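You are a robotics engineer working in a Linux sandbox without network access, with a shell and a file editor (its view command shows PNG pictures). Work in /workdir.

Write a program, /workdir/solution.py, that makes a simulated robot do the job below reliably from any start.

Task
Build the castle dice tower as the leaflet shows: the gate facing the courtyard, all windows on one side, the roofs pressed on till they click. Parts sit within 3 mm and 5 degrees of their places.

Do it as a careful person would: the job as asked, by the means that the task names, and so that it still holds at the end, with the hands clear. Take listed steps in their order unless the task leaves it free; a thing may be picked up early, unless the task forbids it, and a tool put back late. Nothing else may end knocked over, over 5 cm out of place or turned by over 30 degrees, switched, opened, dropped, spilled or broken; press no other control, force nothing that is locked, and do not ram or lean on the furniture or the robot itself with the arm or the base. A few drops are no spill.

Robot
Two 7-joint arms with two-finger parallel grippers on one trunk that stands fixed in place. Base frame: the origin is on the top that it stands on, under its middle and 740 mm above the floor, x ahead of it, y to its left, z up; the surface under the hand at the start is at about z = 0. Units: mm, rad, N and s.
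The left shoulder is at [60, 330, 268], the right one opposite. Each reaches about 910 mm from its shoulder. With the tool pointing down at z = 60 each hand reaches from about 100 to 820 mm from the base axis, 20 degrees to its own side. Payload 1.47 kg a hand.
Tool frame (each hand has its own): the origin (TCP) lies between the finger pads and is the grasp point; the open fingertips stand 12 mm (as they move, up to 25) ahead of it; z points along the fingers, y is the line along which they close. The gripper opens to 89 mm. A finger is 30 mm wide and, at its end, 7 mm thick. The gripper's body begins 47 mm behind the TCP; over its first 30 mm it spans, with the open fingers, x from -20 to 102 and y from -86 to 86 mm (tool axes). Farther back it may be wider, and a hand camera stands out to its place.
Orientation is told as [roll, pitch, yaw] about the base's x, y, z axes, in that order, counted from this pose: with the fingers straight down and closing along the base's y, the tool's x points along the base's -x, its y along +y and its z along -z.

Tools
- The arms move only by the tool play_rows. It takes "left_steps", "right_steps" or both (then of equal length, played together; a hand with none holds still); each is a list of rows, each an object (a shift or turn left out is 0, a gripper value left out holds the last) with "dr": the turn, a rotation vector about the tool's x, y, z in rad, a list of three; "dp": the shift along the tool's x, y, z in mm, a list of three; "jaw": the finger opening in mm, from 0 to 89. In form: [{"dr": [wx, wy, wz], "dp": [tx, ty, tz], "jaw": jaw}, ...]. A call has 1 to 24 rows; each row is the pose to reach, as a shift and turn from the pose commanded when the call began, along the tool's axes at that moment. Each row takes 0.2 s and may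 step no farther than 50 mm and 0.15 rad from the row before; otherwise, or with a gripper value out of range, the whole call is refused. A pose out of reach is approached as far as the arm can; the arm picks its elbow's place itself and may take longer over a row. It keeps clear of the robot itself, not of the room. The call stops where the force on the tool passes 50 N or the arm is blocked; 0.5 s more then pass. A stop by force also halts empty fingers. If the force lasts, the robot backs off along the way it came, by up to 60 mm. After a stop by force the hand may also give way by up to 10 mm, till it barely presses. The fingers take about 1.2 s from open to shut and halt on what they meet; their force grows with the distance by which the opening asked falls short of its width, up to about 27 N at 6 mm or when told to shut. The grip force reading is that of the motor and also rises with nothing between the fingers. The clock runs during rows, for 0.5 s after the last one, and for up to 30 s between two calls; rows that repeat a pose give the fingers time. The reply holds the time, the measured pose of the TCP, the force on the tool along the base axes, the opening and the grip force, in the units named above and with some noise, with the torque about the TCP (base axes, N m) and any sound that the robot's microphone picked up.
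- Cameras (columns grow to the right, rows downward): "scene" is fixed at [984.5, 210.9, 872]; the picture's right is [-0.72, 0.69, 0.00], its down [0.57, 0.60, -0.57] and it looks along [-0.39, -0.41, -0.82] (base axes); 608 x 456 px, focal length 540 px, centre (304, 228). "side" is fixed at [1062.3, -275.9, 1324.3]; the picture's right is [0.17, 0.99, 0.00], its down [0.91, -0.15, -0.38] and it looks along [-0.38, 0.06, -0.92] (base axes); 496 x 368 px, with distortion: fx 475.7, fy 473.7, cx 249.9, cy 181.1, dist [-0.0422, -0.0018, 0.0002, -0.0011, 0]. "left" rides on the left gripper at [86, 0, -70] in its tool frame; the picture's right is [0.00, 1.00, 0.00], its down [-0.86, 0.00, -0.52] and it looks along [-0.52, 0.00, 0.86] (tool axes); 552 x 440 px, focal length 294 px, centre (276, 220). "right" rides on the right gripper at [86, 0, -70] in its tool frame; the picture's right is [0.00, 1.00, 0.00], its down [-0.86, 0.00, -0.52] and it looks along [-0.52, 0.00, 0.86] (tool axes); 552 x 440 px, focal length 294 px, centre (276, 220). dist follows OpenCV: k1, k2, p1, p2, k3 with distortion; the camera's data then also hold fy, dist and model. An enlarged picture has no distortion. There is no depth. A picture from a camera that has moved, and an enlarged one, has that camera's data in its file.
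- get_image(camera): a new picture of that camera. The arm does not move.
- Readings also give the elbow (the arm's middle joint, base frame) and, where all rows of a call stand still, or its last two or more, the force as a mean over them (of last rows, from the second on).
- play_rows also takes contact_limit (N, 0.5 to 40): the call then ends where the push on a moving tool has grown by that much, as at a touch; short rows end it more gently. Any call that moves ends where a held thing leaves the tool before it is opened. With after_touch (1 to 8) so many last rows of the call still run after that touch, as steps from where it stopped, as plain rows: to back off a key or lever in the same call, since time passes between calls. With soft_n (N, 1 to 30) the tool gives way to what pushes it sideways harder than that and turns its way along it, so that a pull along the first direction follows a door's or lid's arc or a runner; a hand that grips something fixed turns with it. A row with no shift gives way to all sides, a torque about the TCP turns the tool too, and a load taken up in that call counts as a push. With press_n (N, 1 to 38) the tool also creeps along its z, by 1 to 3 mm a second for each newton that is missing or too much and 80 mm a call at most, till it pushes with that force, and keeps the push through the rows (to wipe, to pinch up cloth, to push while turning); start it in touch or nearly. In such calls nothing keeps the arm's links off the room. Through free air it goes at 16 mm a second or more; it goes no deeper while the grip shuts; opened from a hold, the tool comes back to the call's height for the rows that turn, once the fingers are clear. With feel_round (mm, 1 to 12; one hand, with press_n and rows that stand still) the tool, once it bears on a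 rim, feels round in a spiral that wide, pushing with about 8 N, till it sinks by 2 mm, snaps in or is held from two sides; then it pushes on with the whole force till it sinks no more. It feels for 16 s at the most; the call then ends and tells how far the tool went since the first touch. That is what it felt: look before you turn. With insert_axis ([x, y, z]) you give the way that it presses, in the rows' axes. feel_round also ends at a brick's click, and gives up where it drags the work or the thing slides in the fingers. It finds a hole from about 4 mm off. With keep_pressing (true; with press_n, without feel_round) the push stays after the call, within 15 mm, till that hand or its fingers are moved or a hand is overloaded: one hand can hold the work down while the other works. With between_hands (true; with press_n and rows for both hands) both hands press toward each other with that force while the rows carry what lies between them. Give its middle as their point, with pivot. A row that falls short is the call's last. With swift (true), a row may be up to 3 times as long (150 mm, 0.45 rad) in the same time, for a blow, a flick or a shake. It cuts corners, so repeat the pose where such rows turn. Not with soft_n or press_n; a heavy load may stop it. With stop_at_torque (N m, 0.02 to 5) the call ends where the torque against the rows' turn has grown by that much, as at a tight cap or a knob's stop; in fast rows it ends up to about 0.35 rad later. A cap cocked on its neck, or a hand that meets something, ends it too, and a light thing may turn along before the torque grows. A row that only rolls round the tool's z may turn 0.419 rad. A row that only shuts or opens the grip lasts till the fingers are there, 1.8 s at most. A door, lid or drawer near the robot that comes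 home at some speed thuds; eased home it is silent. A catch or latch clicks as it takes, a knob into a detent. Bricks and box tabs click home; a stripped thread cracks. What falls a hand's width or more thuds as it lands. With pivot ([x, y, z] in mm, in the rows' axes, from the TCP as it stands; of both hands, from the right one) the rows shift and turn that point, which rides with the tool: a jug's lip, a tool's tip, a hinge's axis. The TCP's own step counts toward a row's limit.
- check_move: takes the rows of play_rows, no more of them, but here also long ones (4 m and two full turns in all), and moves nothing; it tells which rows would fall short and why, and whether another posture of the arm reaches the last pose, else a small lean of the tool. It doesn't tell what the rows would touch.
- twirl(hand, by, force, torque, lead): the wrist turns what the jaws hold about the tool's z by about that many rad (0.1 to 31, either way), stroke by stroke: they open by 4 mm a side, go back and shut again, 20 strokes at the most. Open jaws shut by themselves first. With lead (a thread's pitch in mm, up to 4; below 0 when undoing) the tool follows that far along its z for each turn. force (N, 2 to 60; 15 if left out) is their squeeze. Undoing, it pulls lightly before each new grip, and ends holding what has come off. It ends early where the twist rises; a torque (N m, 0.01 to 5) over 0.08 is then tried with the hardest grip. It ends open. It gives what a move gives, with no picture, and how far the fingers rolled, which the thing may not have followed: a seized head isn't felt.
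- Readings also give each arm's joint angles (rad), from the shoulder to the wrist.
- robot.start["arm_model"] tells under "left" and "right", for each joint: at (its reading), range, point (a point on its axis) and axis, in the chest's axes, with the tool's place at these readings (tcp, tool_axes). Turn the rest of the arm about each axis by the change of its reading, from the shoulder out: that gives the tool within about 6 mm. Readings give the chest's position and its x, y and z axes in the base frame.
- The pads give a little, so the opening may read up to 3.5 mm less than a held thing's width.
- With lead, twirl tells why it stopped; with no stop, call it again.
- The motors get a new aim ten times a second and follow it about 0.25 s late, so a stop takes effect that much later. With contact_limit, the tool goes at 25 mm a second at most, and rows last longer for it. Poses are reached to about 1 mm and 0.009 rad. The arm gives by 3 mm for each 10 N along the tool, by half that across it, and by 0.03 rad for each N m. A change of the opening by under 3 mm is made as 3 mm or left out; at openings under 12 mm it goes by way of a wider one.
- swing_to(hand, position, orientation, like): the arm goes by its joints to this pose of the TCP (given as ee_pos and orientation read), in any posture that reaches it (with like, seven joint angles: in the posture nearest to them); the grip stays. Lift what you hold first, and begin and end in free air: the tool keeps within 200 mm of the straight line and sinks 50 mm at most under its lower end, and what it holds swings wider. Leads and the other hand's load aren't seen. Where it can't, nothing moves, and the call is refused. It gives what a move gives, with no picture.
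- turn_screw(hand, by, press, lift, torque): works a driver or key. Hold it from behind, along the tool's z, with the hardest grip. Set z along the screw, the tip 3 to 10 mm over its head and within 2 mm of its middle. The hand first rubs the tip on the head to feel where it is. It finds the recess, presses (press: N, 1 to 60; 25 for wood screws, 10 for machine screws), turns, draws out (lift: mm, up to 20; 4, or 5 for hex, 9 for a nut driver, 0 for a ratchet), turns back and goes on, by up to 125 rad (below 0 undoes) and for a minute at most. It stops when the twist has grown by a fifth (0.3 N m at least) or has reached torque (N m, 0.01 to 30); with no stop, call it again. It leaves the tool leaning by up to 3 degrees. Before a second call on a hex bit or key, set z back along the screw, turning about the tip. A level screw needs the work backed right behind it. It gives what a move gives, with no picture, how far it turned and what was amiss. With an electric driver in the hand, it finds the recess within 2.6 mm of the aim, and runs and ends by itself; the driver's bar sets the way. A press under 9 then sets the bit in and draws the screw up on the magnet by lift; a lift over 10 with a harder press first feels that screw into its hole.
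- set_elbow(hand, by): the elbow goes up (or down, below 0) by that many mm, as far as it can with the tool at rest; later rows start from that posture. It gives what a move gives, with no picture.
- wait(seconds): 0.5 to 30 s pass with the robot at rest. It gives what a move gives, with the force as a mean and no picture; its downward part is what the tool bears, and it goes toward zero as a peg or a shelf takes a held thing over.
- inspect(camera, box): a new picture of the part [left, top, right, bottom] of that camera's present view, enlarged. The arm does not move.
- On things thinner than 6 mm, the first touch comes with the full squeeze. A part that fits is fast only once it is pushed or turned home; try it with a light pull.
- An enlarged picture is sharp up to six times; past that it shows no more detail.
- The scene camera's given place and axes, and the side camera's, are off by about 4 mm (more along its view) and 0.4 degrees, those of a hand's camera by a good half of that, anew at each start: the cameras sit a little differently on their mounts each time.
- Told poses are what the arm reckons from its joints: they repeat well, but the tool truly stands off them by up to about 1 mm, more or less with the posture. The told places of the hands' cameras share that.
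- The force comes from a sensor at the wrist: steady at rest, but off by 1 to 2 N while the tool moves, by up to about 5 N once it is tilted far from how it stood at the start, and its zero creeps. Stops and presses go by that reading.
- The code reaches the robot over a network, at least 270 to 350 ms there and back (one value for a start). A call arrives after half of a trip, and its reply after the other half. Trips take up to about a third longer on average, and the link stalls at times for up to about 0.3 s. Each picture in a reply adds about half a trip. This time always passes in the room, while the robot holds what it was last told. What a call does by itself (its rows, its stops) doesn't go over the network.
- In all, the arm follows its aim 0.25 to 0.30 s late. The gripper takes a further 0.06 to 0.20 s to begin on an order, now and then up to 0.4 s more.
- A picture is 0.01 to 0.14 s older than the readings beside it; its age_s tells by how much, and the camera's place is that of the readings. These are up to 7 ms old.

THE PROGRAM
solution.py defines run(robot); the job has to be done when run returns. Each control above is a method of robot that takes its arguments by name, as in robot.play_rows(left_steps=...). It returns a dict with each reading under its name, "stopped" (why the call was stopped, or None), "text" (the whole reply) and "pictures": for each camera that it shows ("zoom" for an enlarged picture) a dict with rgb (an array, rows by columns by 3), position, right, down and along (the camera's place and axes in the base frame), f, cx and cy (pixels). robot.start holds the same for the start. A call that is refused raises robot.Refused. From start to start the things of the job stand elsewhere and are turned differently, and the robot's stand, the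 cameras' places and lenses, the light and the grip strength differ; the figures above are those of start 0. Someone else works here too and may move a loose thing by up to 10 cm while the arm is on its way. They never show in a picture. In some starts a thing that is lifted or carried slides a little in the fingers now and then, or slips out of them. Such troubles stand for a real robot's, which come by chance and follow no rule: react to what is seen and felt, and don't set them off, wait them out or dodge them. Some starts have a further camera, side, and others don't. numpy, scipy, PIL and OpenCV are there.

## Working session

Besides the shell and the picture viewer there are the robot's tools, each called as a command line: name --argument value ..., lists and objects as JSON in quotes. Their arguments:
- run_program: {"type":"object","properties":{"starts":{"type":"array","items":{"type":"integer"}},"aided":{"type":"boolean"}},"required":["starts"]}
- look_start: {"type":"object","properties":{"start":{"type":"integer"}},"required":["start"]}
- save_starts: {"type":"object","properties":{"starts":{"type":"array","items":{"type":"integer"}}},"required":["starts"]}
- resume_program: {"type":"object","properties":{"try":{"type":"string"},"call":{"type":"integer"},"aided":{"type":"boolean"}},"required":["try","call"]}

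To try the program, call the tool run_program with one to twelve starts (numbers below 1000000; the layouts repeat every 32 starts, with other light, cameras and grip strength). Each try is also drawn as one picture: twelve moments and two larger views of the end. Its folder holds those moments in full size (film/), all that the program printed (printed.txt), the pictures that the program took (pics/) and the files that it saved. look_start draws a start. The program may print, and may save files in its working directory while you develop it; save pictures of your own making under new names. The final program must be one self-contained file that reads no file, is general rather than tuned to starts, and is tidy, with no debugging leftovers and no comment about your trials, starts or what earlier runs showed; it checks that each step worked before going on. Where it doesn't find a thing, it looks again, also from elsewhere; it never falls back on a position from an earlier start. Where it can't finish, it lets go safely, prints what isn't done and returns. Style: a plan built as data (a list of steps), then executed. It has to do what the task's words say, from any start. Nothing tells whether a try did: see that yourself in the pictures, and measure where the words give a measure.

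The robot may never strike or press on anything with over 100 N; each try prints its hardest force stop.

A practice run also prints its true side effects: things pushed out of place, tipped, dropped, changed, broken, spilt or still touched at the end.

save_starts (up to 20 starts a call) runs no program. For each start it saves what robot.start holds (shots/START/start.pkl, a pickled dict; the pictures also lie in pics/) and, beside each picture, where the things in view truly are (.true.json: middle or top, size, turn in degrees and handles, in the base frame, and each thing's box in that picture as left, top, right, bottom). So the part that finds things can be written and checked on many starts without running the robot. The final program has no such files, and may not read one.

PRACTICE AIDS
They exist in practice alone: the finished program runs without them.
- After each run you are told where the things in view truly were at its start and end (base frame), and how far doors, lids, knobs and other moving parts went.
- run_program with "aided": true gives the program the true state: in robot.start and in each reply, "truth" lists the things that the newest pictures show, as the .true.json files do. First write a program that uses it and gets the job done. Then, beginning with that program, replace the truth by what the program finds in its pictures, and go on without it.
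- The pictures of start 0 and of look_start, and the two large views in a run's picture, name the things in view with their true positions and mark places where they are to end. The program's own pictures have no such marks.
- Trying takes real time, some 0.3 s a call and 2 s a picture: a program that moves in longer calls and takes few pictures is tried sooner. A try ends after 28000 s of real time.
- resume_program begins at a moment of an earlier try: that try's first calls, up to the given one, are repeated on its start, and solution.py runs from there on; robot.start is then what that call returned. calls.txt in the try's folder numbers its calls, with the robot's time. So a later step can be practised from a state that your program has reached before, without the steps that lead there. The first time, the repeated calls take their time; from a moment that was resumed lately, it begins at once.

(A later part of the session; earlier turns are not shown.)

```bash
cd /workdir && cat src/g_builder.py
```

```text
# ------------------------------------------------------------------ building

# where to aim a round part, in turn: along and across the camera's view
ASIDES = [(0, 0), (0, 0), (-1, 0), (1, 0), (0, 1), (0, -1), (-2, 0), (2, 0), (0, 0),
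          (1.3, 1.3), (-1.3, -1.3), (1.3, -1.3), (-1.3, 1.3), (-3.5, 0), (3.5, 0), (-5, 0), (5, 0)]
# the angles by which a pennant may point aside as it goes into a hole, the least first
FLAG_TURNS = np.array(sorted(range(-150, 181, 30), key=abs)) * DEG


@dataclass(frozen=True)
class Fitting:
    """How a part goes into or onto the one under it."""
    depth: float  # from the first touch to where it rests
    caught: float  # the depth from which it can no longer stand on the rim
    tilt: tuple = None  # degrees toward x and y with which a square part is dipped in
    force: float = 2.0


@dataclass(frozen=True)
class Step:
    action: str
    kind: str
    on: str = None
    fitting: Fitting = None
    seats: tuple = ()  # x, y, z and heading in degrees, in the courtyard's frame


class Builder(Table):
    """Carries out the steps."""

    checked = False  # whether the castle was looked over since it was last worked on

    def work_off(self, plan):
        """Keeps at the first step that is not done, and recovers from mishaps."""
        mishaps = Counter()
        for _ in range(80):
            step = next((step for step in plan if self.left_of(step)), None)
            if step is None or mishaps[step] > 11:
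                return
            self.checked = False
            if not self.attempt(getattr(self, step.action), step):
                mishaps[step] += 1
                for arm in self.arms:
                    arm.shunned.append(arm.goal)
                    any(self.attempt(self.let_go, arm) for _ in range(3))
                if any(arm.load for arm in self.arms):
                    return
                if self.built():
                    self.attempt(self.check)
                self.attempt(self.seek, [thing for thing in self.things if thing.pose is not None and not thing.known])

    def attempt(self, action, *arguments):
        try:
            action(*arguments)
        except (Trouble, self.robot.Refused) as trouble:
            print(f"{action.__name__}: {trouble}")
            return False
        return True

    def left_of(self, step):
        """What a step still has to do: the empty seats, the parts to press or to turn, or the last look."""
        if step.action == "check":
            return not self.checked
        if step.action == "press":
            return [thing for thing in self.all(step.kind) if not thing.clicked]
        if step.action == "turn":
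            return [thing for thing in self.all(step.kind) if thing.seat is None or abs(heading(thing.seat)) > 2 * DEG]
        taken = [thing.seat for thing in self.all(step.kind) if thing.seat is not None]
        seats = [frame(seat[:3], seat[3] * DEG) for seat in step.seats]
        return [seat for seat in seats if all(apart(seat, other) > 1 for other in taken)]

    def let_go(self, arm):
        """Sets what the hand still holds down on a tray, and lifts the hand."""
        thing = arm.load
        if thing and thing.seat is not None:
            self.release(arm)
        elif thing:
            places = self.free_places(thing, thing.shape.rests)
            lifted = [shifted(place, arm.grip.dig * UP) for place in places]
            costs = grip_costs(arm, [arm.grip], lifted, self.solids(thing), letting_go=True)[0]
            costs += 0.005 * np.arange(len(costs))
            for k in np.argsort(costs)[:5]:
                if arm.load and np.isfinite(costs[k]):
                    self.attempt(self.set_down, arm, places[k])
            if arm.load:
                self.set_down(arm, arm.origin)
        self.lift_off(arm)

    def lift_off(self, arm):
        """Raises an empty hand if it is near anything."""
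        if clearance(carried(arm.tool[None], hand_balls(round(arm.opening))), self.solids())[0] < 14:
            arm.glide(shifted(arm.tool, HOVER * UP))

    # ---- taking and putting down

    def fetch(self, step):
        """Builds one part in, or sets it down in a way that lets it be built in."""
        loose = [thing for thing in self.all(step.kind) if thing.seat is None]
        self.seek([self.courtyard] + ([thing for thing in loose if thing.known] or loose)[:1])
        thing = max((thing for thing in loose if thing.known), key=lambda thing: round(lean(thing.pose)))
        seats = [seat @ turn for seat in self.left_of(step) for turn in equal_turns(thing.shape)]
        for _ in range(4):
            ways = not thing.missed and self.choose(thing, [self.courtyard.pose @ seat for seat in seats])
            if not ways:
                self.push(thing)
                raise Trouble(f"no grip suited the {thing.kind} where it lay")
            if self.approach(thing, ways[0]):
                break
        else:
            raise Trouble(f"the {thing.kind} shows differently from each side")
        first, last = ways[0], ways[-1]
        self.take(thing, first)
        first.arm.glide(shifted(first.arm.tool, HOVER * UP))
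        if last is not first:
            self.hand_over(thing, first, last)
        seat = inv(self.courtyard.pose) @ last.end
        if min(apart(seat, other) for other in seats) < 1:
            self.build_in(last.arm, step, seat)
        else:
            self.set_down(last.arm, last.end)

    def choose(self, thing, goals):
        """The transfers to make now; they end at one of the goals, or else at a better place to start from."""
        shape, solids, places = thing.shape, self.solids(thing), self.free_places(thing, thing.shape.steady)
        plan = partial(best_transfer, self.arms, shape, thing.pose, solids=solids)
        sides_unknown = shape.ramp is not None and lean(thing.pose) > 0.6
        if not sides_unknown:
            turns = FLAG_TURNS if shape.sway else FLAG_TURNS[:1]
            ends = [goal @ frame(yaw=turn) for goal, turn in product(goals, turns)]
            tolls = np.tile(0.8 * (turns != 0) + 0.4 * np.abs(turns), len(goals))
            if thing.flat:
                ways = best_handover(self.arms, shape, thing.pose, ends, solids, tolls)
            else:
                ways = [plan(ends, tolls=tolls)]
            if ways and ways[0]:
                return ways
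        if thing.flat:
            way = plan([place for place in places if apart(place, thing.pose) > 50], holds=nips)
        else:
            way = (plan([place for place in places if not sides_unknown or lean(place) < 0.2], onward=goals)
                   or plan([place for place in places if lean(place) < lean(thing.pose) - 0.5]))
        return [way] if way else []

    def approach(self, thing, way):
        """Brings the hand over the part and looks again; tells whether the transfer still suits."""
        arm, planned = way.arm, way.source
        if arm.opening > way.grip.opening + 3:
            arm.jaw(way.grip.opening)
        self.travel(arm, shifted(planned @ way.grip.hold, HOVER * UP))
        self.sight(arm, thing)
        way.source = min(thing.pose @ np.array(equal_turns(thing.shape)), key=partial(angle_between, planned))
        cost = posture_costs(arm, (way.source @ way.grip.hold)[None], way.grip.opening, self.solids(thing), least=0.3)
        return thing.shape.farthest(way.source, planned) < 6 and np.isfinite(cost[0])

    def take(self, thing, way):
        arm, grip = way.arm, way.grip
        tool, point = way.source @ grip.hold @ frame((0, 0, grip.dig)), (0, 0, fingertip(grip.width))
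        arm.glide(shifted(tool, (HOVER - 15) * UP), point=point, jaw=grip.opening)
        if abs(arm.opening - grip.opening) > 2:
            arm.jaw(grip.opening)
        arm.glide(tool, pace=4, point=point, contact_limit=5)
        reached = norm(arm.tool[:3, 3] - tool[:3, 3]) < 2.5
        if reached:
            arm.jaw(0)
        if not reached or abs(arm.opening - grip.width) > 1.8:
            arm.jaw(grip.opening)
            arm.glide(shifted(arm.tool, HOVER * UP))
            thing.known, thing.missed = False, thing.flat
            raise Trouble(f"the fingers did not get hold of the {thing.kind}")
        hold = inv(inv(arm.tool) @ way.source)
        centring = (inv(grip.hold) - inv(hold))[1, 3]
        arm.grip = replace(grip, hold=hold @ frame((0, -centring, 0)))
        arm.load, arm.origin = thing, way.source

    def hand_over(self, thing, first, second):
        """The first hand holds the part up, the second takes it, and the first draws back."""
        giver, taker = first.arm, second.arm
        self.travel(giver, first.end @ giver.grip.hold)
        self.measure_load(giver, giver.look(thing.shape.surroundings(thing.pose, 15)))
        second.source = thing.pose @ inv(first.end) @ second.source
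        taker.jaw(second.grip.opening)
        if not self.move(taker, shifted(second.source @ second.grip.hold, HOVER * UP)):
            raise Trouble(f"the {taker.side} hand cannot get at the {thing.kind}")
        self.take(thing, second)
        giver.load, taker.origin = None, thing.berth
        giver.jaw(first.grip.width + 2 * RELEASE)
        giver.glide(giver.tool @ frame((0, 0, -80)))

    def shut_over(self, arm, tool):
        """Shuts the hand and brings it above the pose."""
        if arm.opening > 2:
            arm.jaw(0)
        self.travel(arm, shifted(tool, HOVER * UP))

    def push(self, thing):
        """Pushes a part toward more room, with the shut fingertips."""
        loose = [part for part in self.known(thing) if part.seat is None and part.kind not in GROUNDS]
        thing.known = thing.missed = False
        for tips, shift in pushes(self.arms, thing.shape, thing.pose, self.ground(thing.middle), self.solids(*loose),
                                  [(part.shape, part.pose) for part in loose]):
            touch = best_touch(self.arms, tips, self.solids(), shift)
            if touch:
                arm, tool = touch
                self.shut_over(arm, tool)
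                arm.glide(shifted(tool, (HOVER - 15) * UP))
                if not arm.glide(tool, pace=4, contact_limit=3)["stopped"]:
                    arm.glide(shifted(tool, shift * (1 + 3 / norm(shift))), pace=4, contact_limit=2)
                    arm.glide(shifted(arm.tool, -2 * shift / norm(shift)))
                arm.glide(shifted(arm.tool, HOVER * UP))
                return

    def release(self, arm):
        width, arm.load = arm.grip.width, None
        arm.jaw(width + 2 * RELEASE)
        arm.glide(shifted(arm.tool, HOVER * UP))

    def set_down(self, arm, place):
        thing = arm.load
        self.travel(arm, shifted(place, HOVER * UP) @ arm.grip.hold)
        self.measure_load(arm, arm.look(thing.shape.surroundings(thing.pose, 15)))
        if arm.aim(shifted(place, 15 * UP), within=2):
            arm.carry(shifted(place, -5 * UP), pace=1, force=2)
        self.release(arm)
        thing.pose = place

    # ---- building in

    def measure_load(self, arm, view):
        """Measures how the part sits in the fingers; that it has slid is believed only on good evidence."""
        shape, pose = arm.load.shape, arm.load.pose
        others, about = self.occluders(arm, arm.load), arm.tool @ frame((0, 0, fingertip(arm.grip.width) - 8))
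        near = partial(best_start, view, shape, others=others, about=about)
        depth, twist, swing = 0.1 if shape.turns or arm.grip.felt else 0.5, 0.012, 0.02 + 3 * shape.sway
        start = near(pose, (3, 0, 0, 0, swing, 0))
        best = fit(view, shape, pose, (1.5, 0.3, depth, 0.004, swing, twist), others, about, start)
        for pitch in np.linspace(-0.32, 0.32, 9) if best.quality < 0.8 else ():
            start = near(about @ frame(pitch=pitch) @ inv(about) @ pose, (7, 0, 9, 0, 0.04, 0))
            start = near(start, (2, 0, 2, 0, 0.04, 0))
            slid = fit(view, shape, pose, (5, 0.3, 8, 0.004, 0.3, twist), others, about, start)
            slid.quality -= 0.1 + 0.008 * shape.farthest(pose, slid.pose)
            best = max(best, slid, key=lambda result: result.quality)
        if shape.farthest(pose, best.pose) > 2:
            swung = fit(view, shape, pose, (5, 0.3, depth, 0.004, 0.3, twist), others, about, best.pose)
            best = swung if swung.quality > best.quality + 0.03 else best
        if best.quality > 0.38:
            arm.holds_at(best.pose)
        if shape.sway and lean(pose) < 0.3:
            arm.holds_at(plumbed(view, shape, arm.load.pose, about))

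    def feel_load(self, arm, mouth, fitting):
        """Takes a touch on the rim as a measure of how far from the camera the part is held."""
        pose = arm.load.pose
        height = apply(pose, arm.load.shape.corners)[:, 2].min() - mouth[2, 3]
        error = height - np.clip(height, -np.inf if fitting.tilt else -1.2, 0.3)
        ray = pose[:3, 3] - (arm.tool @ arm.mount)[:3, 3]
        if 0 < abs(error) < 12 and abs(ray[2]) > 0.35 * norm(ray):
            arm.holds_at(shifted(pose, -ray * error / ray[2]))
            arm.grip = replace(arm.grip, felt=True)

    def follow(self, arm, view, host):
        """Refits a built part that should be about where it was; tells whether it is."""
        others = self.occluders(arm, host)
        from_aside = abs(view.eye[2] - host.middle[2]) < 0.4 * norm(view.eye - host.middle)
        start = best_start(view, host.shape, host.pose, (5, 5, 1.5 * from_aside, 0, 0, 0.05), others)
        result = fit(view, host.shape, host.pose, (5, 5, 0.3, 1e-5, 1e-5, 0.1), others, start=start)
        if result.quality > DOUBTFUL:
            self.relocate(host, result.pose)
        return result.quality > DOUBTFUL

    def host(self, step, seat):
        return min(self.all(step.on), key=lambda host: apart(host.seat, seat))

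    def target(self, host, seat, fitting):
        """The seat's pose now. A square part takes its heading from its host, any other from the courtyard."""
        pose = host.pose @ inv(host.seat) @ seat
        return pose if fitting.tilt else frame(pose[:3, 3], heading(self.courtyard.pose @ seat))

    def mouth_seen(self, arm, host, seat, fitting, height=None):
        """Looks at the held part and its host together; gives the pose in which it would just touch."""
        thing = arm.load
        for _ in range(3):
            mouth = shifted(self.target(host, seat, fitting), fitting.depth * UP)
            if height:
                arm.carry(shifted(mouth, height * UP))
            view = arm.look(np.r_[thing.shape.surroundings(thing.pose, 6), Shape.circle(*mouth[:3, 3], 40)])
            self.measure_load(arm, view)
            if self.follow(arm, view, host):
                return shifted(self.target(host, seat, fitting), fitting.depth * UP)
            arm.glide(shifted(arm.tool, HOVER * UP))
            self.courtyard.known = False
            self.seek([self.courtyard])
            self.travel(arm, shifted(self.target(host, seat, fitting), HOVER * UP) @ arm.grip.hold)
        raise Trouble(f"the {host.kind} does not show under the {thing.kind}")

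    def build_in(self, arm, step, seat):
        thing, fitting = arm.load, step.fitting
        host = self.host(step, seat)
        self.travel(arm, shifted(self.target(host, seat, fitting), HOVER * UP) @ arm.grip.hold)
        for attempt in range(4 if fitting.tilt else len(ASIDES)):
            for height in (None,) if fitting.tilt else (8,) if attempt else (22, 8):
                mouth = self.mouth_seen(arm, host, seat, fitting, height)
            if (self.dip_in if fitting.tilt else self.drop_in)(arm, mouth, fitting, attempt):
                break
            rise = max(0, mouth[2, 3] - thing.pose[2, 3]) + (12 if fitting.tilt else 8)
            self.feel_load(arm, mouth, fitting)
            arm.glide(shifted(arm.tool, rise * UP), pace=8)
            if fitting.tilt and arm.carry(shifted(mouth, 15 * UP)):
                arm.carry(shifted(mouth, 48 * UP))
        else:
            raise Trouble(f"the {thing.kind} does not go into its place")
        self.release(arm)
        self.confirm(arm, thing, step, seat)

    def dip_in(self, arm, mouth, fitting, attempt):
        """Dips a square part's low corner into the socket, slides it till it drops in and sets it upright."""
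        side = (-1) ** (len(self.built()) + attempt)
        along, across = side * DEG * np.array(fitting.tilt)
        start = mouth @ frame((-2.1 * side, -1.5 * side, 0), pitch=along, roll=-across)
        if not (arm.carry(shifted(mouth, 18 * UP)) and arm.aim(shifted(start, 7 * UP), within=0.7)):
            return False
        idle = arm.force
        arm.carry(shifted(start, -8 * UP), pace=1, force=fitting.force)
        for slides in range(7):
            if mouth[2, 3] - arm.load.pose[2, 3] > fitting.caught:
                break
            if slides == 6 or arm.load.pose[2, 3] > mouth[2, 3] + 3.5:
                return False
            free = side * (idle - arm.force) @ mouth[:3, :2] < 2.2  # along which of its axes no wall is met yet
            shift = np.round((inv(arm.tool) @ mouth)[:3, :2] @ (side * free))
            arm.bear_down([{"dp": [0, 0, 0]}] + [{"dp": shift.tolist()}] * 5, 3 if free.any() else 8)
        turn = to_vector(inv(arm.tool) @ mouth @ arm.grip.hold)[3:]
        arm.bear_down([{"dr": (turn * min(1, k / 6)).tolist()} for k in range(1, 11)], 4,
                      pivot=inv(arm.grip.hold)[:3, 3].tolist())
        return mouth[2, 3] - arm.load.pose[2, 3] > 3

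    def drop_in(self, arm, mouth, fitting, attempt):
        """Lowers a round part straight onto its peg or into its hole; later attempts aim a little aside."""
        away = heading(arm.tool @ arm.mount @ frame(pitch=-np.pi / 2))
        aside = apply(frame(yaw=away), (*ASIDES[attempt], 0))
        if not arm.aim(shifted(mouth, aside + 4 * UP)):
            return False
        touched = not arm.carry(shifted(mouth, aside - (fitting.depth + 5) * UP), pace=1, force=fitting.force)
        return touched and mouth[2, 3] - arm.load.pose[2, 3] > fitting.caught

    def confirm(self, arm, thing, step, seat):
        """Looks whether the part sits in its seat, and counts it as built in if so."""
        shape, host = thing.shape, self.host(step, seat)
        thing.seat, thing.pose = None, self.target(host, seat, step.fitting)
        view = arm.look(shape.surroundings(thing.pose, 22))
        self.follow(arm, view, host)
        target, others = self.target(host, seat, step.fitting), self.occluders(arm, thing)
        about, play, sway = shifted(target, 7 * UP), 0.4 if shape.sway else 3, 0.004 + shape.sway
        start = best_start(view, shape, target, (play, play, 0, *[1.7 * shape.sway] * 2, 0.1 * bool(shape.turns)),
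                           others, about)
        result = fit(view, shape, target, (play, play, 0.3, sway, sway, 0.1), others, about, start)
        shift, turn = np.split(to_vector(inv(target) @ result.pose), 2)
        thing.pose, thing.known = result.pose, result.quality > DOUBTFUL
        if not thing.known or norm(shift) > 2.8 or (shape.turns > 1 and abs(turn[2]) > 4 * DEG):
            raise Trouble(f"the {thing.kind} does not sit right")
        thing.pose = frame((*result.pose[:2, 3], target[2, 3]), heading(target) + turn[2])
        thing.seat = seat @ frame(yaw=turn[2] * bool(shape.sway))

    def turn(self, step):
        """Takes a pennant by its top and turns it in its pillar, toward where the flag has to point."""
        thing = self.left_of(step)[0]
        way = best_turn(self.arms, thing.shape, thing.pose, -heading(thing.seat), self.solids(thing))
        if way is None:
            raise Trouble(f"no hand can turn the {thing.kind}")
        arm = way.arm
        arm.jaw(way.grip.opening)
        self.travel(arm, shifted(way.source @ way.grip.hold, HOVER * UP))
        self.confirm(arm, thing, step, thing.seat)
        way.source = thing.pose
        self.take(thing, way)
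        spin = heading(inv(thing.pose) @ way.end) * arm.tool[2, :3]
        count = int(norm(spin) / 0.13) + 2
        arm.play([{"dr": (spin * min(1, k / count)).tolist()} for k in range(1, count + 3)],
                 pivot=inv(arm.grip.hold)[:3, 3].tolist(), contact_limit=12)
        seat = frame(thing.seat[:3, 3], heading(inv(self.courtyard.pose) @ thing.pose))
        self.release(arm)
        self.confirm(arm, thing, step, seat)

    def press(self, step):
        """Presses one roof home with the shut fingers, harder each time, till it clicks."""
        roof = self.left_of(step)[0]
        tip = apply(roof.pose, roof.shape.corners[:, 2].max() * UP)
        tips = [frame(tip, yaw, tilt) for yaw, tilt in product(np.arange(0, 360, 15) * DEG, (0, -0.2, 0.2))]
        touch = best_touch(self.arms, tips, self.solids(*self.all(step.kind)))
        if not touch:
            raise Trouble("no hand reaches the roof")
        arm, tool = touch
        self.shut_over(arm, tool)
        clicks = arm.clicks
        for force in (20, 28, 36):
            arm.glide(shifted(tool, 4 * UP))
            if not arm.glide(shifted(tool, -8 * UP), pace=1, contact_limit=3)["stopped"]:
                break
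            arm.bear_down([{}] * 6, force)
            arm.glide(shifted(arm.tool, 15 * UP))
            roof.clicked = arm.clicks > clicks
            if roof.clicked:
                break
        if not roof.clicked:
            raise Trouble("the roof did not click")

    def check(self, step=None):
        """Looks the castle over; a part that has left its seat counts as loose again."""
        self.seek([self.courtyard])
        arm = self.hover_over(apply(self.courtyard.pose, (RAMPART_X, 0, 0)))
        if arm is None:
            raise Trouble("no hand gets above the castle")
        view = arm.look(np.concatenate([apply(part.pose, part.shape.corners) for part in [self.courtyard] + self.built()]))
        if not self.follow(arm, view, self.courtyard):
            self.courtyard.known = False
            self.seek([self.courtyard])
            raise Trouble("the courtyard was not where it had been")
        for part in sorted(self.built(), key=lambda part: -part.seat[2, 3]):
            part.known = not self.is_gone(arm, view, part)
            if not part.known:
                print(f"check: a {part.kind} has left its seat")
                part.seat, part.clicked = None, False
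        self.checked = True


# ------------------------------------------------------------------ the leaflet's plan

FLOOR = COURT_TOP - SOCKET_DEPTH
STOREY = Fitting(SOCKET_DEPTH, caught=1.8, tilt=(2, 2))
POLE = Fitting(14, caught=11)

PLAN = [
    Step("fetch", "pillar", "courtyard", Fitting(SOCKET_DEPTH, caught=2.5, tilt=(4, 4)),
         ((PILLAR_X, -SIDE_Y, FLOOR, 0), (PILLAR_X, SIDE_Y, FLOOR, 0))),
    Step("fetch", "short rampart", "courtyard", Fitting(SOCKET_DEPTH, caught=2.8, tilt=(3, 4.5)),
         ((PILLAR_X, 0, FLOOR, 90),)),
    Step("fetch", "long rampart", "courtyard", Fitting(SOCKET_DEPTH, caught=2.8, tilt=(1.5, 4)),
         ((RAMPART_X, -SIDE_Y, FLOOR, 0), (RAMPART_X, SIDE_Y, FLOOR, 0))),
    Step("fetch", "gatehouse", "courtyard", STOREY, ((TOWER_X, 0, FLOOR, 0),)),
    Step("fetch", "beige storey", "gatehouse", STOREY, ((TOWER_X, 0, 62, 0),)),
    Step("fetch", "purple storey", "beige storey", STOREY, ((TOWER_X, 0, 104, 0),)),
    Step("fetch", "crown", "purple storey", STOREY, ((TOWER_X, 0, 146, 0),)),
    Step("fetch", "roof", "crown", Fitting(4.8, caught=3, force=6),
         tuple((TOWER_X + x, y, 181.2, 0) for x, y in product((-PEG_XY, PEG_XY), repeat=2))),
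    Step("press", "roof"),
    Step("fetch", "red pennant", "pillar", POLE, ((PILLAR_X, -SIDE_Y, 38, 0),)),
    Step("turn", "red pennant", "pillar", POLE),
    Step("fetch", "yellow pennant", "pillar", POLE, ((PILLAR_X, SIDE_Y, 38, 0),)),
    Step("turn", "yellow pennant", "pillar", POLE),
    Step("check", "castle"),
]

KIT = {  # what lies where, the larger things first
    "courtyard": ["courtyard"],
    "orange tray": ["orange tray", "purple storey", "beige storey", "gatehouse", "crown"],
    "white tray": ["white tray", *2 * ["long rampart"], "short rampart", *4 * ["roof"], *2 * ["pillar"],
                   "red pennant", "yellow pennant"],
}


def run(robot):
    builder = Builder(robot, [Thing(kind, home) for home, kinds in KIT.items() for kind in kinds])
    if builder.attempt(builder.survey):
        builder.work_off(PLAN)
    builder.attempt(builder.park)
    undone = [f"{step.action} {step.kind}" for step in PLAN if builder.left_of(step)]
    print("Not done: " + ", ".join(undone) if undone else "The castle is built.")
```

```bash
cd /workdir && cat src/f_table.py
```

```text
# ------------------------------------------------------------------ what is on the table

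GROUNDS = {"courtyard": COURT_TOP, "orange tray": TRAY_FLOOR, "white tray": TRAY_FLOOR}
OVERVIEW = 285.0  # the tool's height for a look over the table
FAINT, DOUBTFUL, SEEN, GOOD, CERTAIN = 0.33, 0.45, 0.62, 0.72, 0.88  # qualities of a fit


@dataclass(eq=False)
class Thing:
    kind: str
    home: str  # the ground on which to look for it first
    pose: np.ndarray = None  # where it was last seen
    known: bool = False  # whether it is still taken to be there
    seat: np.ndarray = None  # its place in the courtyard's frame, once it is built in
    berth: np.ndarray = None  # where it was first seen
    missed: bool = False  # whether the fingers failed to get hold of it as it lies
    clicked: bool = False

    @property
    def shape(self):
        return SHAPES[self.kind]

    @property
    def middle(self):
        return apply(self.pose, self.shape.middle)

    @property
    def flat(self):
        """Whether it is a thin part that lies on its face."""
        return bool(self.shape.nips) and abs(self.pose[2, 1]) > 0.75


class Table:
    """Keeps track of the things on the table and moves the arms among them."""

    def __init__(self, robot, things):
        self.robot, self.things = robot, things
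        readings = dict(robot.start)
        self.arms = [Arm(robot, side, readings) for side in ("left", "right")]
        self.arms[0].twin, self.arms[1].twin = self.arms[1].parked_bulk(), self.arms[0].parked_bulk()
        self.stand = stand_shape(), np.eye(4)
        self.leaflet = headroom_shape(), np.eye(4)
        self.courtyard = self.all("courtyard")[0]
        self.courtyard.seat = np.eye(4)

    def all(self, kind):
        return [thing for thing in self.things if thing.kind == kind]

    def known(self, *but):
        return [thing for thing in self.things if thing.known and thing not in but]

    def built(self):
        return [thing for thing in self.things if thing.seat is not None and thing is not self.courtyard]

    def solids(self, *but):
        holders = [(thing.shape.holder, thing.berth) for thing in self.things
                   if thing.shape.holder and thing.berth is not None and lean(thing.berth) < 0.2]
        return [(thing.shape, thing.pose) for thing in self.known(*but)] + holders + [self.stand, self.leaflet]

    def occluders(self, arm, *but):
        return self.solids(*but) + [(fingers_shape(round(arm.opening)), arm.tool)]

    def ground(self, point):
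        """The level of what a loose part would stand on at the point."""
        for thing in self.known():
            if thing.kind in GROUNDS and (np.abs(apply(inv(thing.pose), point)) < thing.shape.corners.max(0))[:2].all():
                return GROUNDS[thing.kind]
        return 0.0

    def relocate(self, thing, pose):
        """Notes where a thing is; what is built on the courtyard goes with it, and a tray's holders with the tray."""
        tray = thing.kind in GROUNDS and thing is not self.courtyard
        pose = levelled(pose) if tray else pose
        if thing.pose is None:
            thing.berth = pose
        elif thing is self.courtyard:
            for part in self.built():
                part.pose = pose @ inv(thing.pose) @ part.pose
        elif tray:
            pose = min(pose, pose @ frame(yaw=np.pi), key=partial(angle_between, thing.pose))
            for part in self.things:
                if part.home == thing.kind and part.berth is not None:
                    part.berth = pose @ inv(thing.pose) @ part.berth
        thing.pose, thing.known = pose, True

    # ---- getting about

    def park(self, *but):
        for arm in self.arms:
            if not (arm in but or arm.resting or self.move(arm, arm.rest)):
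                raise Trouble(f"the {arm.side} arm cannot get out of the way")

    def travel(self, arm, goal):
        """Parks the other arm and moves this one to the goal, if need be by way of its own resting place."""
        self.park(arm)
        if not (self.move(arm, goal) or (self.move(arm, arm.rest) and self.move(arm, goal))):
            arm.goal = goal
            raise Trouble(f"the {arm.side} arm finds no clear way")

    def move(self, arm, goal):
        """Takes the hand to the goal by a clear way; tells whether there was one."""
        arm.goal = goal
        if norm(arm.tool[:3, 3] - goal[:3, 3]) > 15 or angle_between(arm.tool, goal) > 0.15:
            busy = [other.bulk(other.joints, other.opening) for other in self.arms if not (other is arm or other.resting)]
            rise, postures = next(routes(arm, goal, self.solids(arm.load) + busy), (0, None))
            if not postures:
                return False
            if rise:
                arm.glide(shifted(arm.tool, rise * UP))
            for joints in postures:
                arm.swing(joints)
        if norm(arm.tool[:3, 3] - goal[:3, 3]) > 4 or angle_between(arm.tool, goal) > 0.03:
            arm.glide(goal)
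        return True

    def hover_over(self, point):
        """Brings a hand high above the point, with its camera looking down on it; gives that arm, or None."""
        options, ring = [], Shape.circle(*point[:2], 45, 55, 12)
        for arm in [arm for arm in self.arms if arm.load] or self.arms:
            outward = np.arctan2(*(point - arm.chain.points[0])[1::-1])
            turns, tilts = np.array(list(product(np.arange(-90, 91, 30) * DEG, (0, 0.25, 0.5)))).T
            tools = np.array([frame((*point[:2], 0), outward, -tilt) @ frame(OVERVIEW * UP, np.pi + turn) @ DOWN
                              for turn, tilt in zip(turns, tilts)]) @ frame((0.2 * OVERVIEW, 0, 0))
            solids = self.solids(arm.load)
            shown = np.array([unhidden(ring, eye, solids).mean() for eye in (tools @ arm.mount)[:, :3, 3]])
            costs = posture_costs(arm, tools, 89, solids, least=20) + np.abs(turns) + 4 * tilts + 6 * (1 - shown)
            options.append((costs.min() + norm(point - arm.tool[:3, 3]) / 300, tools[costs.argmin()], arm))
        cost, tool, arm = min(options, key=lambda option: option[0])
        if not np.isfinite(cost):
            return None
        self.travel(arm, tool)
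        if not arm.load and arm.opening < 80:
            arm.jaw(89)
        return arm

    # ---- finding things

    def candidates(self, view, thing, others):
        """Where the thing may be in the view, in any of the ways it can lie; the likeliest first."""
        ground = (lambda point: 0.0) if thing.kind in GROUNDS else self.ground
        shape, missing = thing.shape, [other for other in self.all(thing.kind) if not other.known]
        found = [result for rest in shape.rests for result in search(view, shape, rest, ground, others, 5 + 3 * len(missing))]
        found += [lock_on(view, shape, other.berth, 4, others) for other in missing
                  if other.berth is not None and view.inside(view.project(other.berth[:3, 3]))]
        return sorted(found, key=lambda result: 0.03 * lean(result.pose) - result.quality)

    def is_free(self, view, thing, pose):
        """Whether no other known part takes up that room, and none of the same look shows at that spot."""
        shape, middle = thing.shape, apply(pose, thing.shape.middle)
        inside = apply(pose, [(solid.mean(0) + corner) / 2 for solid in shape.solids for corner in solid])
        sight_line = middle + np.outer(np.arange(-20, 21, 2), middle - view.eye) / norm(middle - view.eye)
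        for other in self.known(thing):
            if thing.kind not in GROUNDS and other.kind not in GROUNDS:
                alike = other.shape.colour == shape.colour and abs(lean(other.pose) - lean(pose)) < 0.3
                gaps = [other.shape.distance(apply(inv(other.pose), points)).min() for points in (inside, sight_line)]
                if gaps[0] < -1 or (alike and gaps[1] < 2):
                    return False
        return True

    def note_sighting(self, thing, pose, view, others):
        if thing.shape.ramp is not None and lean(pose) < 0.2:
            pose = storey_turn(view, thing.shape, pose, others, thing.pose if thing.known else None)
        self.relocate(thing, pose)
        gap = apply(pose, thing.shape.corners)[:, 2].min() - self.ground(thing.middle)
        if thing.flat and gap < 2:
            ray = thing.middle - view.eye
            thing.pose = shifted(pose, -ray * gap / ray[2])

    def close_up(self, arm, thing, pose, others):
        """An enlarged picture of where the thing should be, and its best fit in that."""
        view = arm.look(thing.shape.surroundings(pose, 20))
        result = lock_on(view, thing.shape, pose, 4, others)
        if result.quality < CERTAIN:
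            rivals = [rival for rival in self.candidates(view, thing, others) if self.is_free(view, thing, rival.pose)]
            if rivals and rivals[0].quality > result.quality + 0.05:
                result = rivals[0]
        if FAINT / 2 < result.quality < GOOD:
            askew = lock_on_askew(view, thing.shape, result.pose, others)
            lowest = apply(askew.pose, thing.shape.corners)[:, 2].min() - self.ground(askew.pose[:3, 3])
            if askew.quality > max(result.quality + 0.12, GOOD) and -6 < lowest < 16 and lean(askew.pose) > 0.12:
                result = askew
        return view, result

    def take_stock(self, arm, view, kind):
        """Notes the missing things of this kind that the view shows; a doubtful one gets a closer picture."""
        wanted = [thing for thing in self.all(kind) if not thing.known]
        doubts = 2 + len(wanted)
        others = self.occluders(arm, *self.built() * (kind in GROUNDS))
        for result in self.candidates(view, wanted[0], others):
            if not wanted or result.quality < FAINT or not self.is_free(view, wanted[0], result.pose):
                continue
            best_view = view
            if result.quality < CERTAIN and kind not in GROUNDS:
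                doubts -= 1
                if doubts < 0:
                    break
                best_view, result = self.close_up(arm, wanted[0], result.pose, others)
            if result.quality > (DOUBTFUL if kind in GROUNDS else SEEN) and self.is_free(view, wanted[0], result.pose):
                self.note_sighting(wanted.pop(), result.pose, best_view, others)

    def is_gone(self, arm, view, thing):
        """Whether the thing ought to show in the view, and shows neither there nor in a closer picture."""
        shape, others = thing.shape, self.occluders(arm, thing)
        points = apply(thing.pose, shape.samples(apply(inv(thing.pose), view.eye), shape.radius / 10)[0])
        if (view.inside(view.project(points)) & unhidden(points, view.eye, others)).mean() < 0.65:
            return False
        if lock_on(view, shape, thing.pose, 3, others).quality > SEEN:
            return False
        return lock_on(arm.look(shape.surroundings(thing.pose, 15)), shape, thing.pose, 3, others).quality < DOUBTFUL

    def overview(self, place, things):
        """Looks down on the place for whichever of the things are missing."""
        arm = self.hover_over(place)
        if arm:
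            view = arm.look(Shape.circle(*place[:2], 0, 185))
            known = self.known()
            for thing in self.known(arm.load, *self.built()):
                thing.known = not self.is_gone(arm, view, thing)
            for kind in dict.fromkeys(thing.kind for thing in self.things if thing in things + known and not thing.known):
                self.take_stock(arm, view, kind)

    def seek(self, things, hints=()):
        """Looks at the hinted places, at the things' last places and ever farther round, till all are found."""
        if all(thing.known for thing in things):
            return
        places = list(hints) + [thing.middle for thing in things if thing.pose is not None and not thing.known]
        grounds = [thing for thing in self.known() if thing.kind in GROUNDS]
        places += [ground.middle for ground in sorted(grounds, key=lambda ground: ground.kind != things[0].home)]
        places += [*Shape.circle(*places[0], 130, 4), *Shape.circle(*places[0], 320, 7)]
        for k, place in enumerate(places):
            if all(thing.known for thing in things):
                return
            if all(norm((place - earlier)[:2]) > 60 for earlier in places[:k]) and place[0] > 100:
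                self.overview(place, things)
        for thing in things:
            if not thing.known:
                raise Trouble(f"the {thing.kind} cannot be found")

    def sight(self, arm, thing):
        """Measures the pose of a loose thing from close by."""
        others = self.occluders(arm, thing)
        view, result = self.close_up(arm, thing, thing.pose, others)
        if result.quality < (DOUBTFUL if thing.shape.farthest(thing.pose, result.pose) < 3 else SEEN):
            thing.known = False
            raise Trouble(f"the {thing.kind} is not where it was")
        self.note_sighting(thing, result.pose, view, others)

    def hints(self, scene, kind):
        """Where the scene camera suggests that a ground lies, with the mat round it."""
        def merit(result):
            border = SHAPES[kind].surroundings(result.pose, 30) * (1, 1, 0)
            return result.quality + 0.5 * scene.tinge("mat", border).mean()

        found = sorted(self.candidates(scene, self.all(kind)[0], []), key=merit, reverse=True)
        return [result.pose[:3, 3] for result in found[:4]] or [np.array([480.0, 0.0, 0.0])]

    def survey(self):
        """Finds the leaflet, the courtyard, the trays and the parts on them."""
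        self.park()
        scene = View(self.robot.get_image(camera="scene")["pictures"]["scene"])
        hints = {kind: self.hints(scene, kind) for kind in GROUNDS}
        tents = [find_tent([scene], shape, facing(hints["courtyard"][0])) for shape in LEAFLETS]
        shape, tent = max(zip(LEAFLETS, tents), key=lambda pair: pair[1].quality)
        self.leaflet = shape, tent.pose
        self.seek([self.courtyard], hints["courtyard"])
        views = [scene] + [arm.look() for arm in self.arms if not arm.resting]
        self.leaflet = shape, find_tent(views, shape, np.array([[*tent.pose[:2, 3], heading(tent.pose)]])).pose
        for kind in GROUNDS:
            self.seek([thing for thing in self.things if thing.home == kind], hints[kind][:1])

    def free_places(self, thing, rests):
        """Poses on the trays in which a part can be set down, lying in one of these ways."""
        shape, least = thing.shape, min(thing.shape.radius, 30)
        trays = [tray for tray in self.known(self.courtyard) if tray.kind in GROUNDS]
        grid = list(product(*[np.linspace(-1, 1, 20) * (half - least) for half in (128, 115)], (TRAY_FLOOR,)))
        spots = np.concatenate([apply(tray.pose, grid) for tray in trays])
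        room = np.min([other.distance(apply(inv(pose), spots + 4 * UP)) for other, pose in self.solids(thing, *trays)], 0)
        detour = norm(spots - self.courtyard.middle, axis=1) + 0.3 * norm(spots - thing.middle, axis=1)
        best = []
        for k in np.argsort(detour - 4 * np.minimum(room, shape.radius + 50)):
            if room[k] > least and all(norm(spots[k] - spot) > 55 for spot in best):
                best.append(spots[k])
        places = [shape.stood(frame(spot, yaw) @ shifted(rest, -apply(rest, shape.middle)), TRAY_FLOOR)
                  for spot, yaw, rest in product(best[:7], np.arange(0, 360, 30) * DEG, rests)]
        footprints = carried(np.reshape(places, (-1, 4, 4)), np.c_[shape.wires, np.full(len(shape.wires), 6)])
        footprints[..., 2] = TRAY_FLOOR + 6
        return [place for place, gap in zip(places, clearance(footprints, self.solids(thing))) if gap > 0]
```

```bash
cd /workdir && cat src/a_head.py src/d_arm.py
```

```text
"""Builds the castle dice tower of the leaflet with two arms and their cameras.

Units are mm, rad and N. Poses are 4 x 4 matrices in the base frame. A part's own frame has
its origin under its middle and z up; x runs along a rampart, toward the gate, along a flag,
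and on the courtyard from the tower to the pillars. Windows lie on the -y side.
"""
from collections import Counter
from dataclasses import dataclass, replace
from functools import cached_property, lru_cache, partial, wraps
from itertools import product

import cv2
import numpy as np
from numpy.linalg import inv, norm
from scipy.spatial import ConvexHull
from scipy.spatial.distance import cdist
from scipy.spatial.transform import Rotation

DEG = np.pi / 180
UP = np.array([0.0, 0.0, 1.0])


class Trouble(Exception):
    """A step did not work out."""


# ------------------------------------------------------------------ poses

def frame(xyz=(0, 0, 0), yaw=0.0, pitch=0.0, roll=0.0):
    pose = np.eye(4)
    pose[:3, :3] = Rotation.from_euler("xyz", [roll, pitch, yaw]).as_matrix()
    pose[:3, 3] = xyz
    return pose


def from_vector(v):
    """The pose of a shift v[:3] and a rotation vector v[3:]."""
    pose = np.eye(4)
    pose[:3, :3] = Rotation.from_rotvec(v[3:]).as_matrix()
    pose[:3, 3] = v[:3]
    return pose


def axes_pose(position, axes):
    """The pose with these x, y and z axes."""
    return from_vector(np.r_[position, Rotation.from_matrix(np.transpose(axes)).as_rotvec()])


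def to_vector(pose):
    return np.r_[pose[:3, 3], Rotation.from_matrix(pose[:3, :3]).as_rotvec()]


def apply(pose, points):
    return np.asarray(points, float) @ pose[:3, :3].T + pose[:3, 3]


def shifted(pose, by):
    """The pose moved along the base axes."""
    pose = pose.copy()
    pose[:3, 3] += by
    return pose


def heading(pose):
    return np.arctan2(pose[1, 0], pose[0, 0])


def levelled(pose):
    """The pose's place and heading on the table."""
    return frame((*pose[:2, 3], 0), heading(pose))


def roll_pitch_yaw(pose):
    yaw = heading(pose)
    rest = frame(yaw=-yaw) @ pose
    return np.array([np.arctan2(-rest[1, 2], rest[1, 1]), np.arctan2(-rest[2, 0], rest[0, 0]), yaw])


def lean(pose):
    """The angle between the pose's z and the vertical."""
    return np.arccos(np.clip(pose[2, 2], -1, 1))


def angle_between(a, b):
    return norm(to_vector(inv(a) @ b)[3:])


def apart(a, b):
    """The level distance between two poses."""
    return norm(a[:2, 3] - b[:2, 3])


DOWN = np.diag([-1.0, 1.0, -1.0, 1.0])  # the tool at orientation [0, 0, 0]



# ------------------------------------------------------------------ arms

TURN_STEP = 0.5 * DEG  # rows take effect in steps of this angle and of 1 mm
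MOUNT = frame((86, 0, -70.5), pitch=-31.15 * DEG) @ frame(yaw=np.pi / 2)  # a hand's camera in the tool's frame


def chain_of_balls(start, end, radius):
    """Rows [x, y, z, radius] of balls that fill a rod."""
    count = int(norm(np.subtract(end, start)) / radius) + 2
    return np.c_[np.linspace(start, end, count), np.full(count, radius)]


def carried(poses, balls):
    """The balls as each of the poses carries them."""
    centres = balls[:, :3] @ poses[:, :3, :3].transpose(0, 2, 1) + poses[:, None, :3, 3]
    return np.dstack([centres, np.broadcast_to(balls[:, 3], centres.shape[:2])])


@lru_cache(None)
def hand_balls(opening):
    """Balls in the tool's frame that fill the gripper and its camera."""
    y, tip = opening / 2, fingertip(opening)
    half = [(x, y + 3.5, tip - back, 3.5) for x in np.linspace(-12.5, 12.5, 6) for back in np.arange(3.5, 40, 5)]
    half += [(x, y + out, tip, 0) for x in (-16, 16) for out in (0, 7)]
    half += [(x, y + 8.5, tip - back, 5.5) for x in (-5, 5) for back in (17.5, 25, 33, 41)]
    half += [(x, y + out, tip - back, 13) for x in (-6, 6) for out, back in ((13, 50), (28, 60))]
    half += [(0, y / 2 + 32, -64, 19), (0, 24, -72, 27), (0, 14, -102, 40)]
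    body = [(0, 0, -72, 27), (0, 0, -140, 42), (-45, 0, -100, 23), (93, 0, -81, 25), (65, 0, -112, 20)]
    return np.r_[half, np.array(half) * (1, -1, 1, 1), body]


class Balls:
    """Stands in for a shape where only clearances count."""

    def __init__(self, balls):
        self.centres, self.radii = balls[:, :3], balls[:, 3]
        self.corners = np.r_[self.centres - self.radii[:, None], self.centres + self.radii[:, None]]

    def distance(self, points):
        return (cdist(points, self.centres) - self.radii).min(1)


class Chain:
    """The joints of one arm; works on many postures at once."""

    def __init__(self, model, chest):
        self.limits = np.array(model["range"], float)
        undo, points, axes = chest, [], []
        for point, axis, reading in zip(model["point"], model["axis"], model["at"]):
            axis = np.array(axis) / norm(axis)
            points.append(apply(undo, point))
            axes.append(undo[:3, :3] @ axis)
            undo = undo @ frame(point) @ from_vector(np.r_[0, 0, 0, -reading * axis]) @ inv(frame(point))
        self.points, self.axes = np.array(points), np.array(axes)
        self.home = undo @ axes_pose(model["tcp"], model["tool_axes"])
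        self.twists = np.zeros((7, 4, 4))
        self.twists[:, :3, :3] = [np.cross(np.eye(3), axis) for axis in axes]
        self.twists[:, :3, 3] = np.cross(points, axes)
        forearm = points[4] + axes[4] * ((points[3] - points[4]) @ axes[4])
        bend = points[6] - 97 * self.home[:3, 2]
        self.balls = [(1, chain_of_balls((points[0] + points[2]) / 2, points[2], 75)),
                      (3, chain_of_balls(points[3], forearm, 62)),
                      (4, chain_of_balls(forearm, points[4], 55)),
                      (5, chain_of_balls(points[5], bend, 55)),
                      (5, chain_of_balls(bend, points[6], 45))]

    def links(self, joints):
        angles = np.atleast_2d(joints)[..., None, None]
        links = np.eye(4) + np.sin(angles) * self.twists + (1 - np.cos(angles)) * (self.twists @ self.twists)
        for k in range(1, 7):
            links[:, k] = links[:, k - 1] @ links[:, k]
        return links

    def tools(self, joints):
        return self.links(joints)[:, 6] @ self.home

    def body(self, joints):
        links = self.links(joints)
        return np.concatenate([carried(links[:, k], balls) for k, balls in self.balls], axis=1)

    def solve(self, tools, seed=None):
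        """Elbow-up postures for these poses of the tool, and how far each keeps off limits and stretched joints."""
        def turn_left(now):
            return Rotation.from_matrix(tools[:, :3, :3] @ now[:, :3, :3].transpose(0, 2, 1)).as_rotvec()

        joints = np.tile([0, 0.4, 0, 1.7, 0, 1.04, 0] if seed is None else seed, (len(tools), 1)).astype(float)
        if seed is None:
            wrist = tools[:, :3, 3] - 247 * tools[:, :3, 2] - self.points[0]
            joints[:, 0] = np.arctan2(wrist[:, 1], wrist[:, 0]) * self.axes[0, 2]
            left = self.tools(joints)[:, :3, :3].transpose(0, 2, 1) @ tools[:, :3, :3]
            roll = np.arctan2(left[:, 1, 0] - left[:, 0, 1], left[:, 0, 0] + left[:, 1, 1])
            joints[:, 6] = roll * (self.axes[6] @ self.home[:3, 2])
        free = [k for k in range(7) if k != 2 or seed is not None]
        for _ in range(20):
            links = self.links(joints)
            now = links[:, 6] @ self.home
            error = np.c_[tools[:, :3, 3] - now[:, :3, 3], 200 * turn_left(now)]
            if np.abs(error).max() < 0.05:
                break
            axes = np.einsum("nkij,kj->nki", links[..., :3, :3], self.axes)
            points = np.einsum("nkij,kj->nki", links[..., :3, :3], self.points) + links[..., :3, 3]
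            gain = np.dstack([np.cross(axes, now[:, None, :3, 3] - points), 200 * axes])[:, free]
            step = np.linalg.solve(gain @ gain.transpose(0, 2, 1) + 25 * np.eye(len(free)), gain @ error[..., None])[..., 0]
            joints[:, free] += step / np.maximum(1, np.abs(step).max(1, keepdims=True) / 0.4)
        if seed is None:
            joints[:, 6] = (joints[:, 6] + np.pi) % (2 * np.pi) - np.pi
        leeway = np.c_[joints - self.limits[:, 0], self.limits[:, 1] - joints,
                       1.25 - np.abs(joints[:, 3] - 1.8), np.abs(joints[:, 5]) - 0.05]
        return joints, np.where(norm(error, axis=1) < 0.5, leeway.min(1), -1)


class Arm:
    """One arm with its gripper and camera. Both arms share the dict of the newest readings."""

    def __init__(self, robot, side, readings):
        self.robot, self.side, self.readings = robot, side, readings
        self.chain = Chain(robot.start["arm_model"][side], axes_pose(readings["chest position"], readings["chest axes"]))
        picture = robot.start["pictures"][side]
        mount = calibrate(picture, self.opening, MOUNT)
        self.mount = mount.pose if mount.quality > 0.6 else inv(self.tool) @ camera_pose(picture)
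        self.lens = View(picture)
        self.rest = frame((330, np.sign(self.chain.points[0, 1]) * 500, 330), np.pi) @ DOWN
        self.settled = True
        self.clicks = 0  # how many were heard during its moves
        self.twin = []  # the room that the other arm takes up while it is parked
        self.load = self.grip = self.origin = None  # what it holds, how, and where it took it from
        self.goal = self.rest
        self.shunned = []  # goals at which something went wrong

    @property
    def tool(self):
        return frame(self.readings[f"{self.side}_ee_pos"], *self.readings[f"{self.side}_orientation"][::-1]) @ DOWN

    @property
    def joints(self):
        return np.array(self.readings[f"{self.side}_joint angles"], float)

    @property
    def opening(self):
        return self.readings[f"{self.side}_opening"]

    @property
    def force(self):
        return np.array(self.readings[f"{self.side}_wrist_force"], float)

    @property
    def resting(self):
        return apart(self.tool, self.rest) < 30

    def bulk(self, joints, opening):
        """The room that the other arm has to leave to this one in a posture, as a shape and its pose."""
        hand = carried(self.chain.tools(joints), hand_balls(round(opening)))[0]
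        balls = np.r_[hand, self.chain.body(joints)[0]]
        balls[:, 3] *= np.where(balls[:, 3] > 15, 1.3, 1)
        return Balls(balls), np.eye(4)

    def parked_bulk(self):
        joints, _ = self.chain.solve(self.rest[None])
        return [self.bulk(joints, 89), (column_shape(), frame(self.chain.points[0] * (1, 1, 0)))]

    def note(self, reply, may_stop=False):
        self.readings.update(reply)
        self.settled = False
        self.clicks += "snap" in reply["text"]
        if self.load:
            self.load.pose = self.tool @ inv(self.grip.hold)
            if abs(self.opening - self.grip.width) > 2.5:
                lost, self.load = self.load, None
                lost.known = False
                raise Trouble(f"the {lost.kind} slipped out of the fingers")
        if reply["stopped"] and not may_stop:
            raise Trouble(f"the {self.side} arm was stopped: {reply['stopped']}")
        return reply

    def play(self, rows, **options):
        return self.note(self.robot.play_rows(**{f"{self.side}_steps": rows}, **options), "contact_limit" in options)

    def jaw(self, opening):
        self.play([{"jaw": float(np.clip(opening, 0, 89))}])

    def glide(self, goal, pace=35.0, point=(0, 0, 0), jaw=None, **options):
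        """Goes straight to the goal at `pace` mm a row; `point`, in the tool's frame, arrives most exactly."""
        move = inv(self.tool) @ goal
        wanted = to_vector(move)[3:]
        turns = (np.round(wanted / TURN_STEP) + list(product((-1, 0, 1), (-1, 0, 1), (0,)))) * TURN_STEP
        shifts = apply(move, point) - Rotation.from_rotvec(turns).apply(np.array(point, float))
        best = np.argmin(norm(shifts - np.round(shifts), axis=1) ** 2 + (30 * norm(turns - wanted, axis=1)) ** 2)
        shift, turn = np.round(shifts[best]), turns[best]
        count = int(np.clip(np.ceil(max(norm(shift) / pace, norm(turn) / 0.13)), 1, 22))
        shares = np.minimum(np.arange(1, count + 3) / count, 1)
        rows = [{"dp": (share * shift).tolist(), "dr": (share * turn).tolist()} for share in shares]
        if jaw is not None:
            rows[0]["jaw"] = float(np.clip(jaw, 0, 89))
        return self.play(rows, **options)

    def carry(self, pose, pace=5.0, force=4.0):
        """Brings what the hand holds straight to the pose; tells whether it got there without a touch."""
        point = inv(self.grip.hold)[:3, 3]
        return not self.glide(pose @ self.grip.hold, pace, point, contact_limit=force)["stopped"]

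    def aim(self, pose, within=0.5):
        """Like `carry`, but corrects what is left over."""
        for _ in range(3):
            if not self.carry(pose):
                return False
            if apart(self.load.pose, pose) < within:
                break
        return True

    def holds_at(self, pose):
        """Notes where the held part is seen to be."""
        self.load.pose, self.grip = pose, replace(self.grip, hold=inv(pose) @ self.tool)

    def bear_down(self, rows, force, **options):
        """Plays the rows while the tool presses straight down."""
        if lean(self.tool @ DOWN) > 0.12:
            options["insert_axis"] = (-self.tool[2, :3]).tolist()
        self.play(rows, press_n=force, **options)

    def swing(self, joints, halvings=3):
        """Goes by its joints to the posture; a swing that is refused is made in two halves."""
        goal = self.chain.tools(joints)[0]
        orientation = roll_pitch_yaw(goal @ DOWN)
        try:
            self.note(self.robot.swing_to(hand=self.side, position=goal[:3, 3].tolist(),
                                          orientation=orientation.tolist(), like=joints.tolist()))
        except self.robot.Refused:
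            if not halvings:
                raise
            self.swing((self.joints + joints) / 2, halvings - 1)
            self.swing(joints, halvings - 1)

    def look(self, points=None):
        """A picture from the hand's camera at rest, enlarged round the points."""
        if not self.settled:
            self.note(self.robot.wait(seconds=0.5))
            self.settled = True
        self.lens.pose = self.tool @ self.mount
        if points is None:
            picture = self.robot.get_image(camera=self.side)["pictures"][self.side]
        else:
            picture = self.robot.inspect(camera=self.side, box=self.lens.box_round(points))["pictures"]["zoom"]
        return View(picture, self.lens.pose, self.lens.mat)
```

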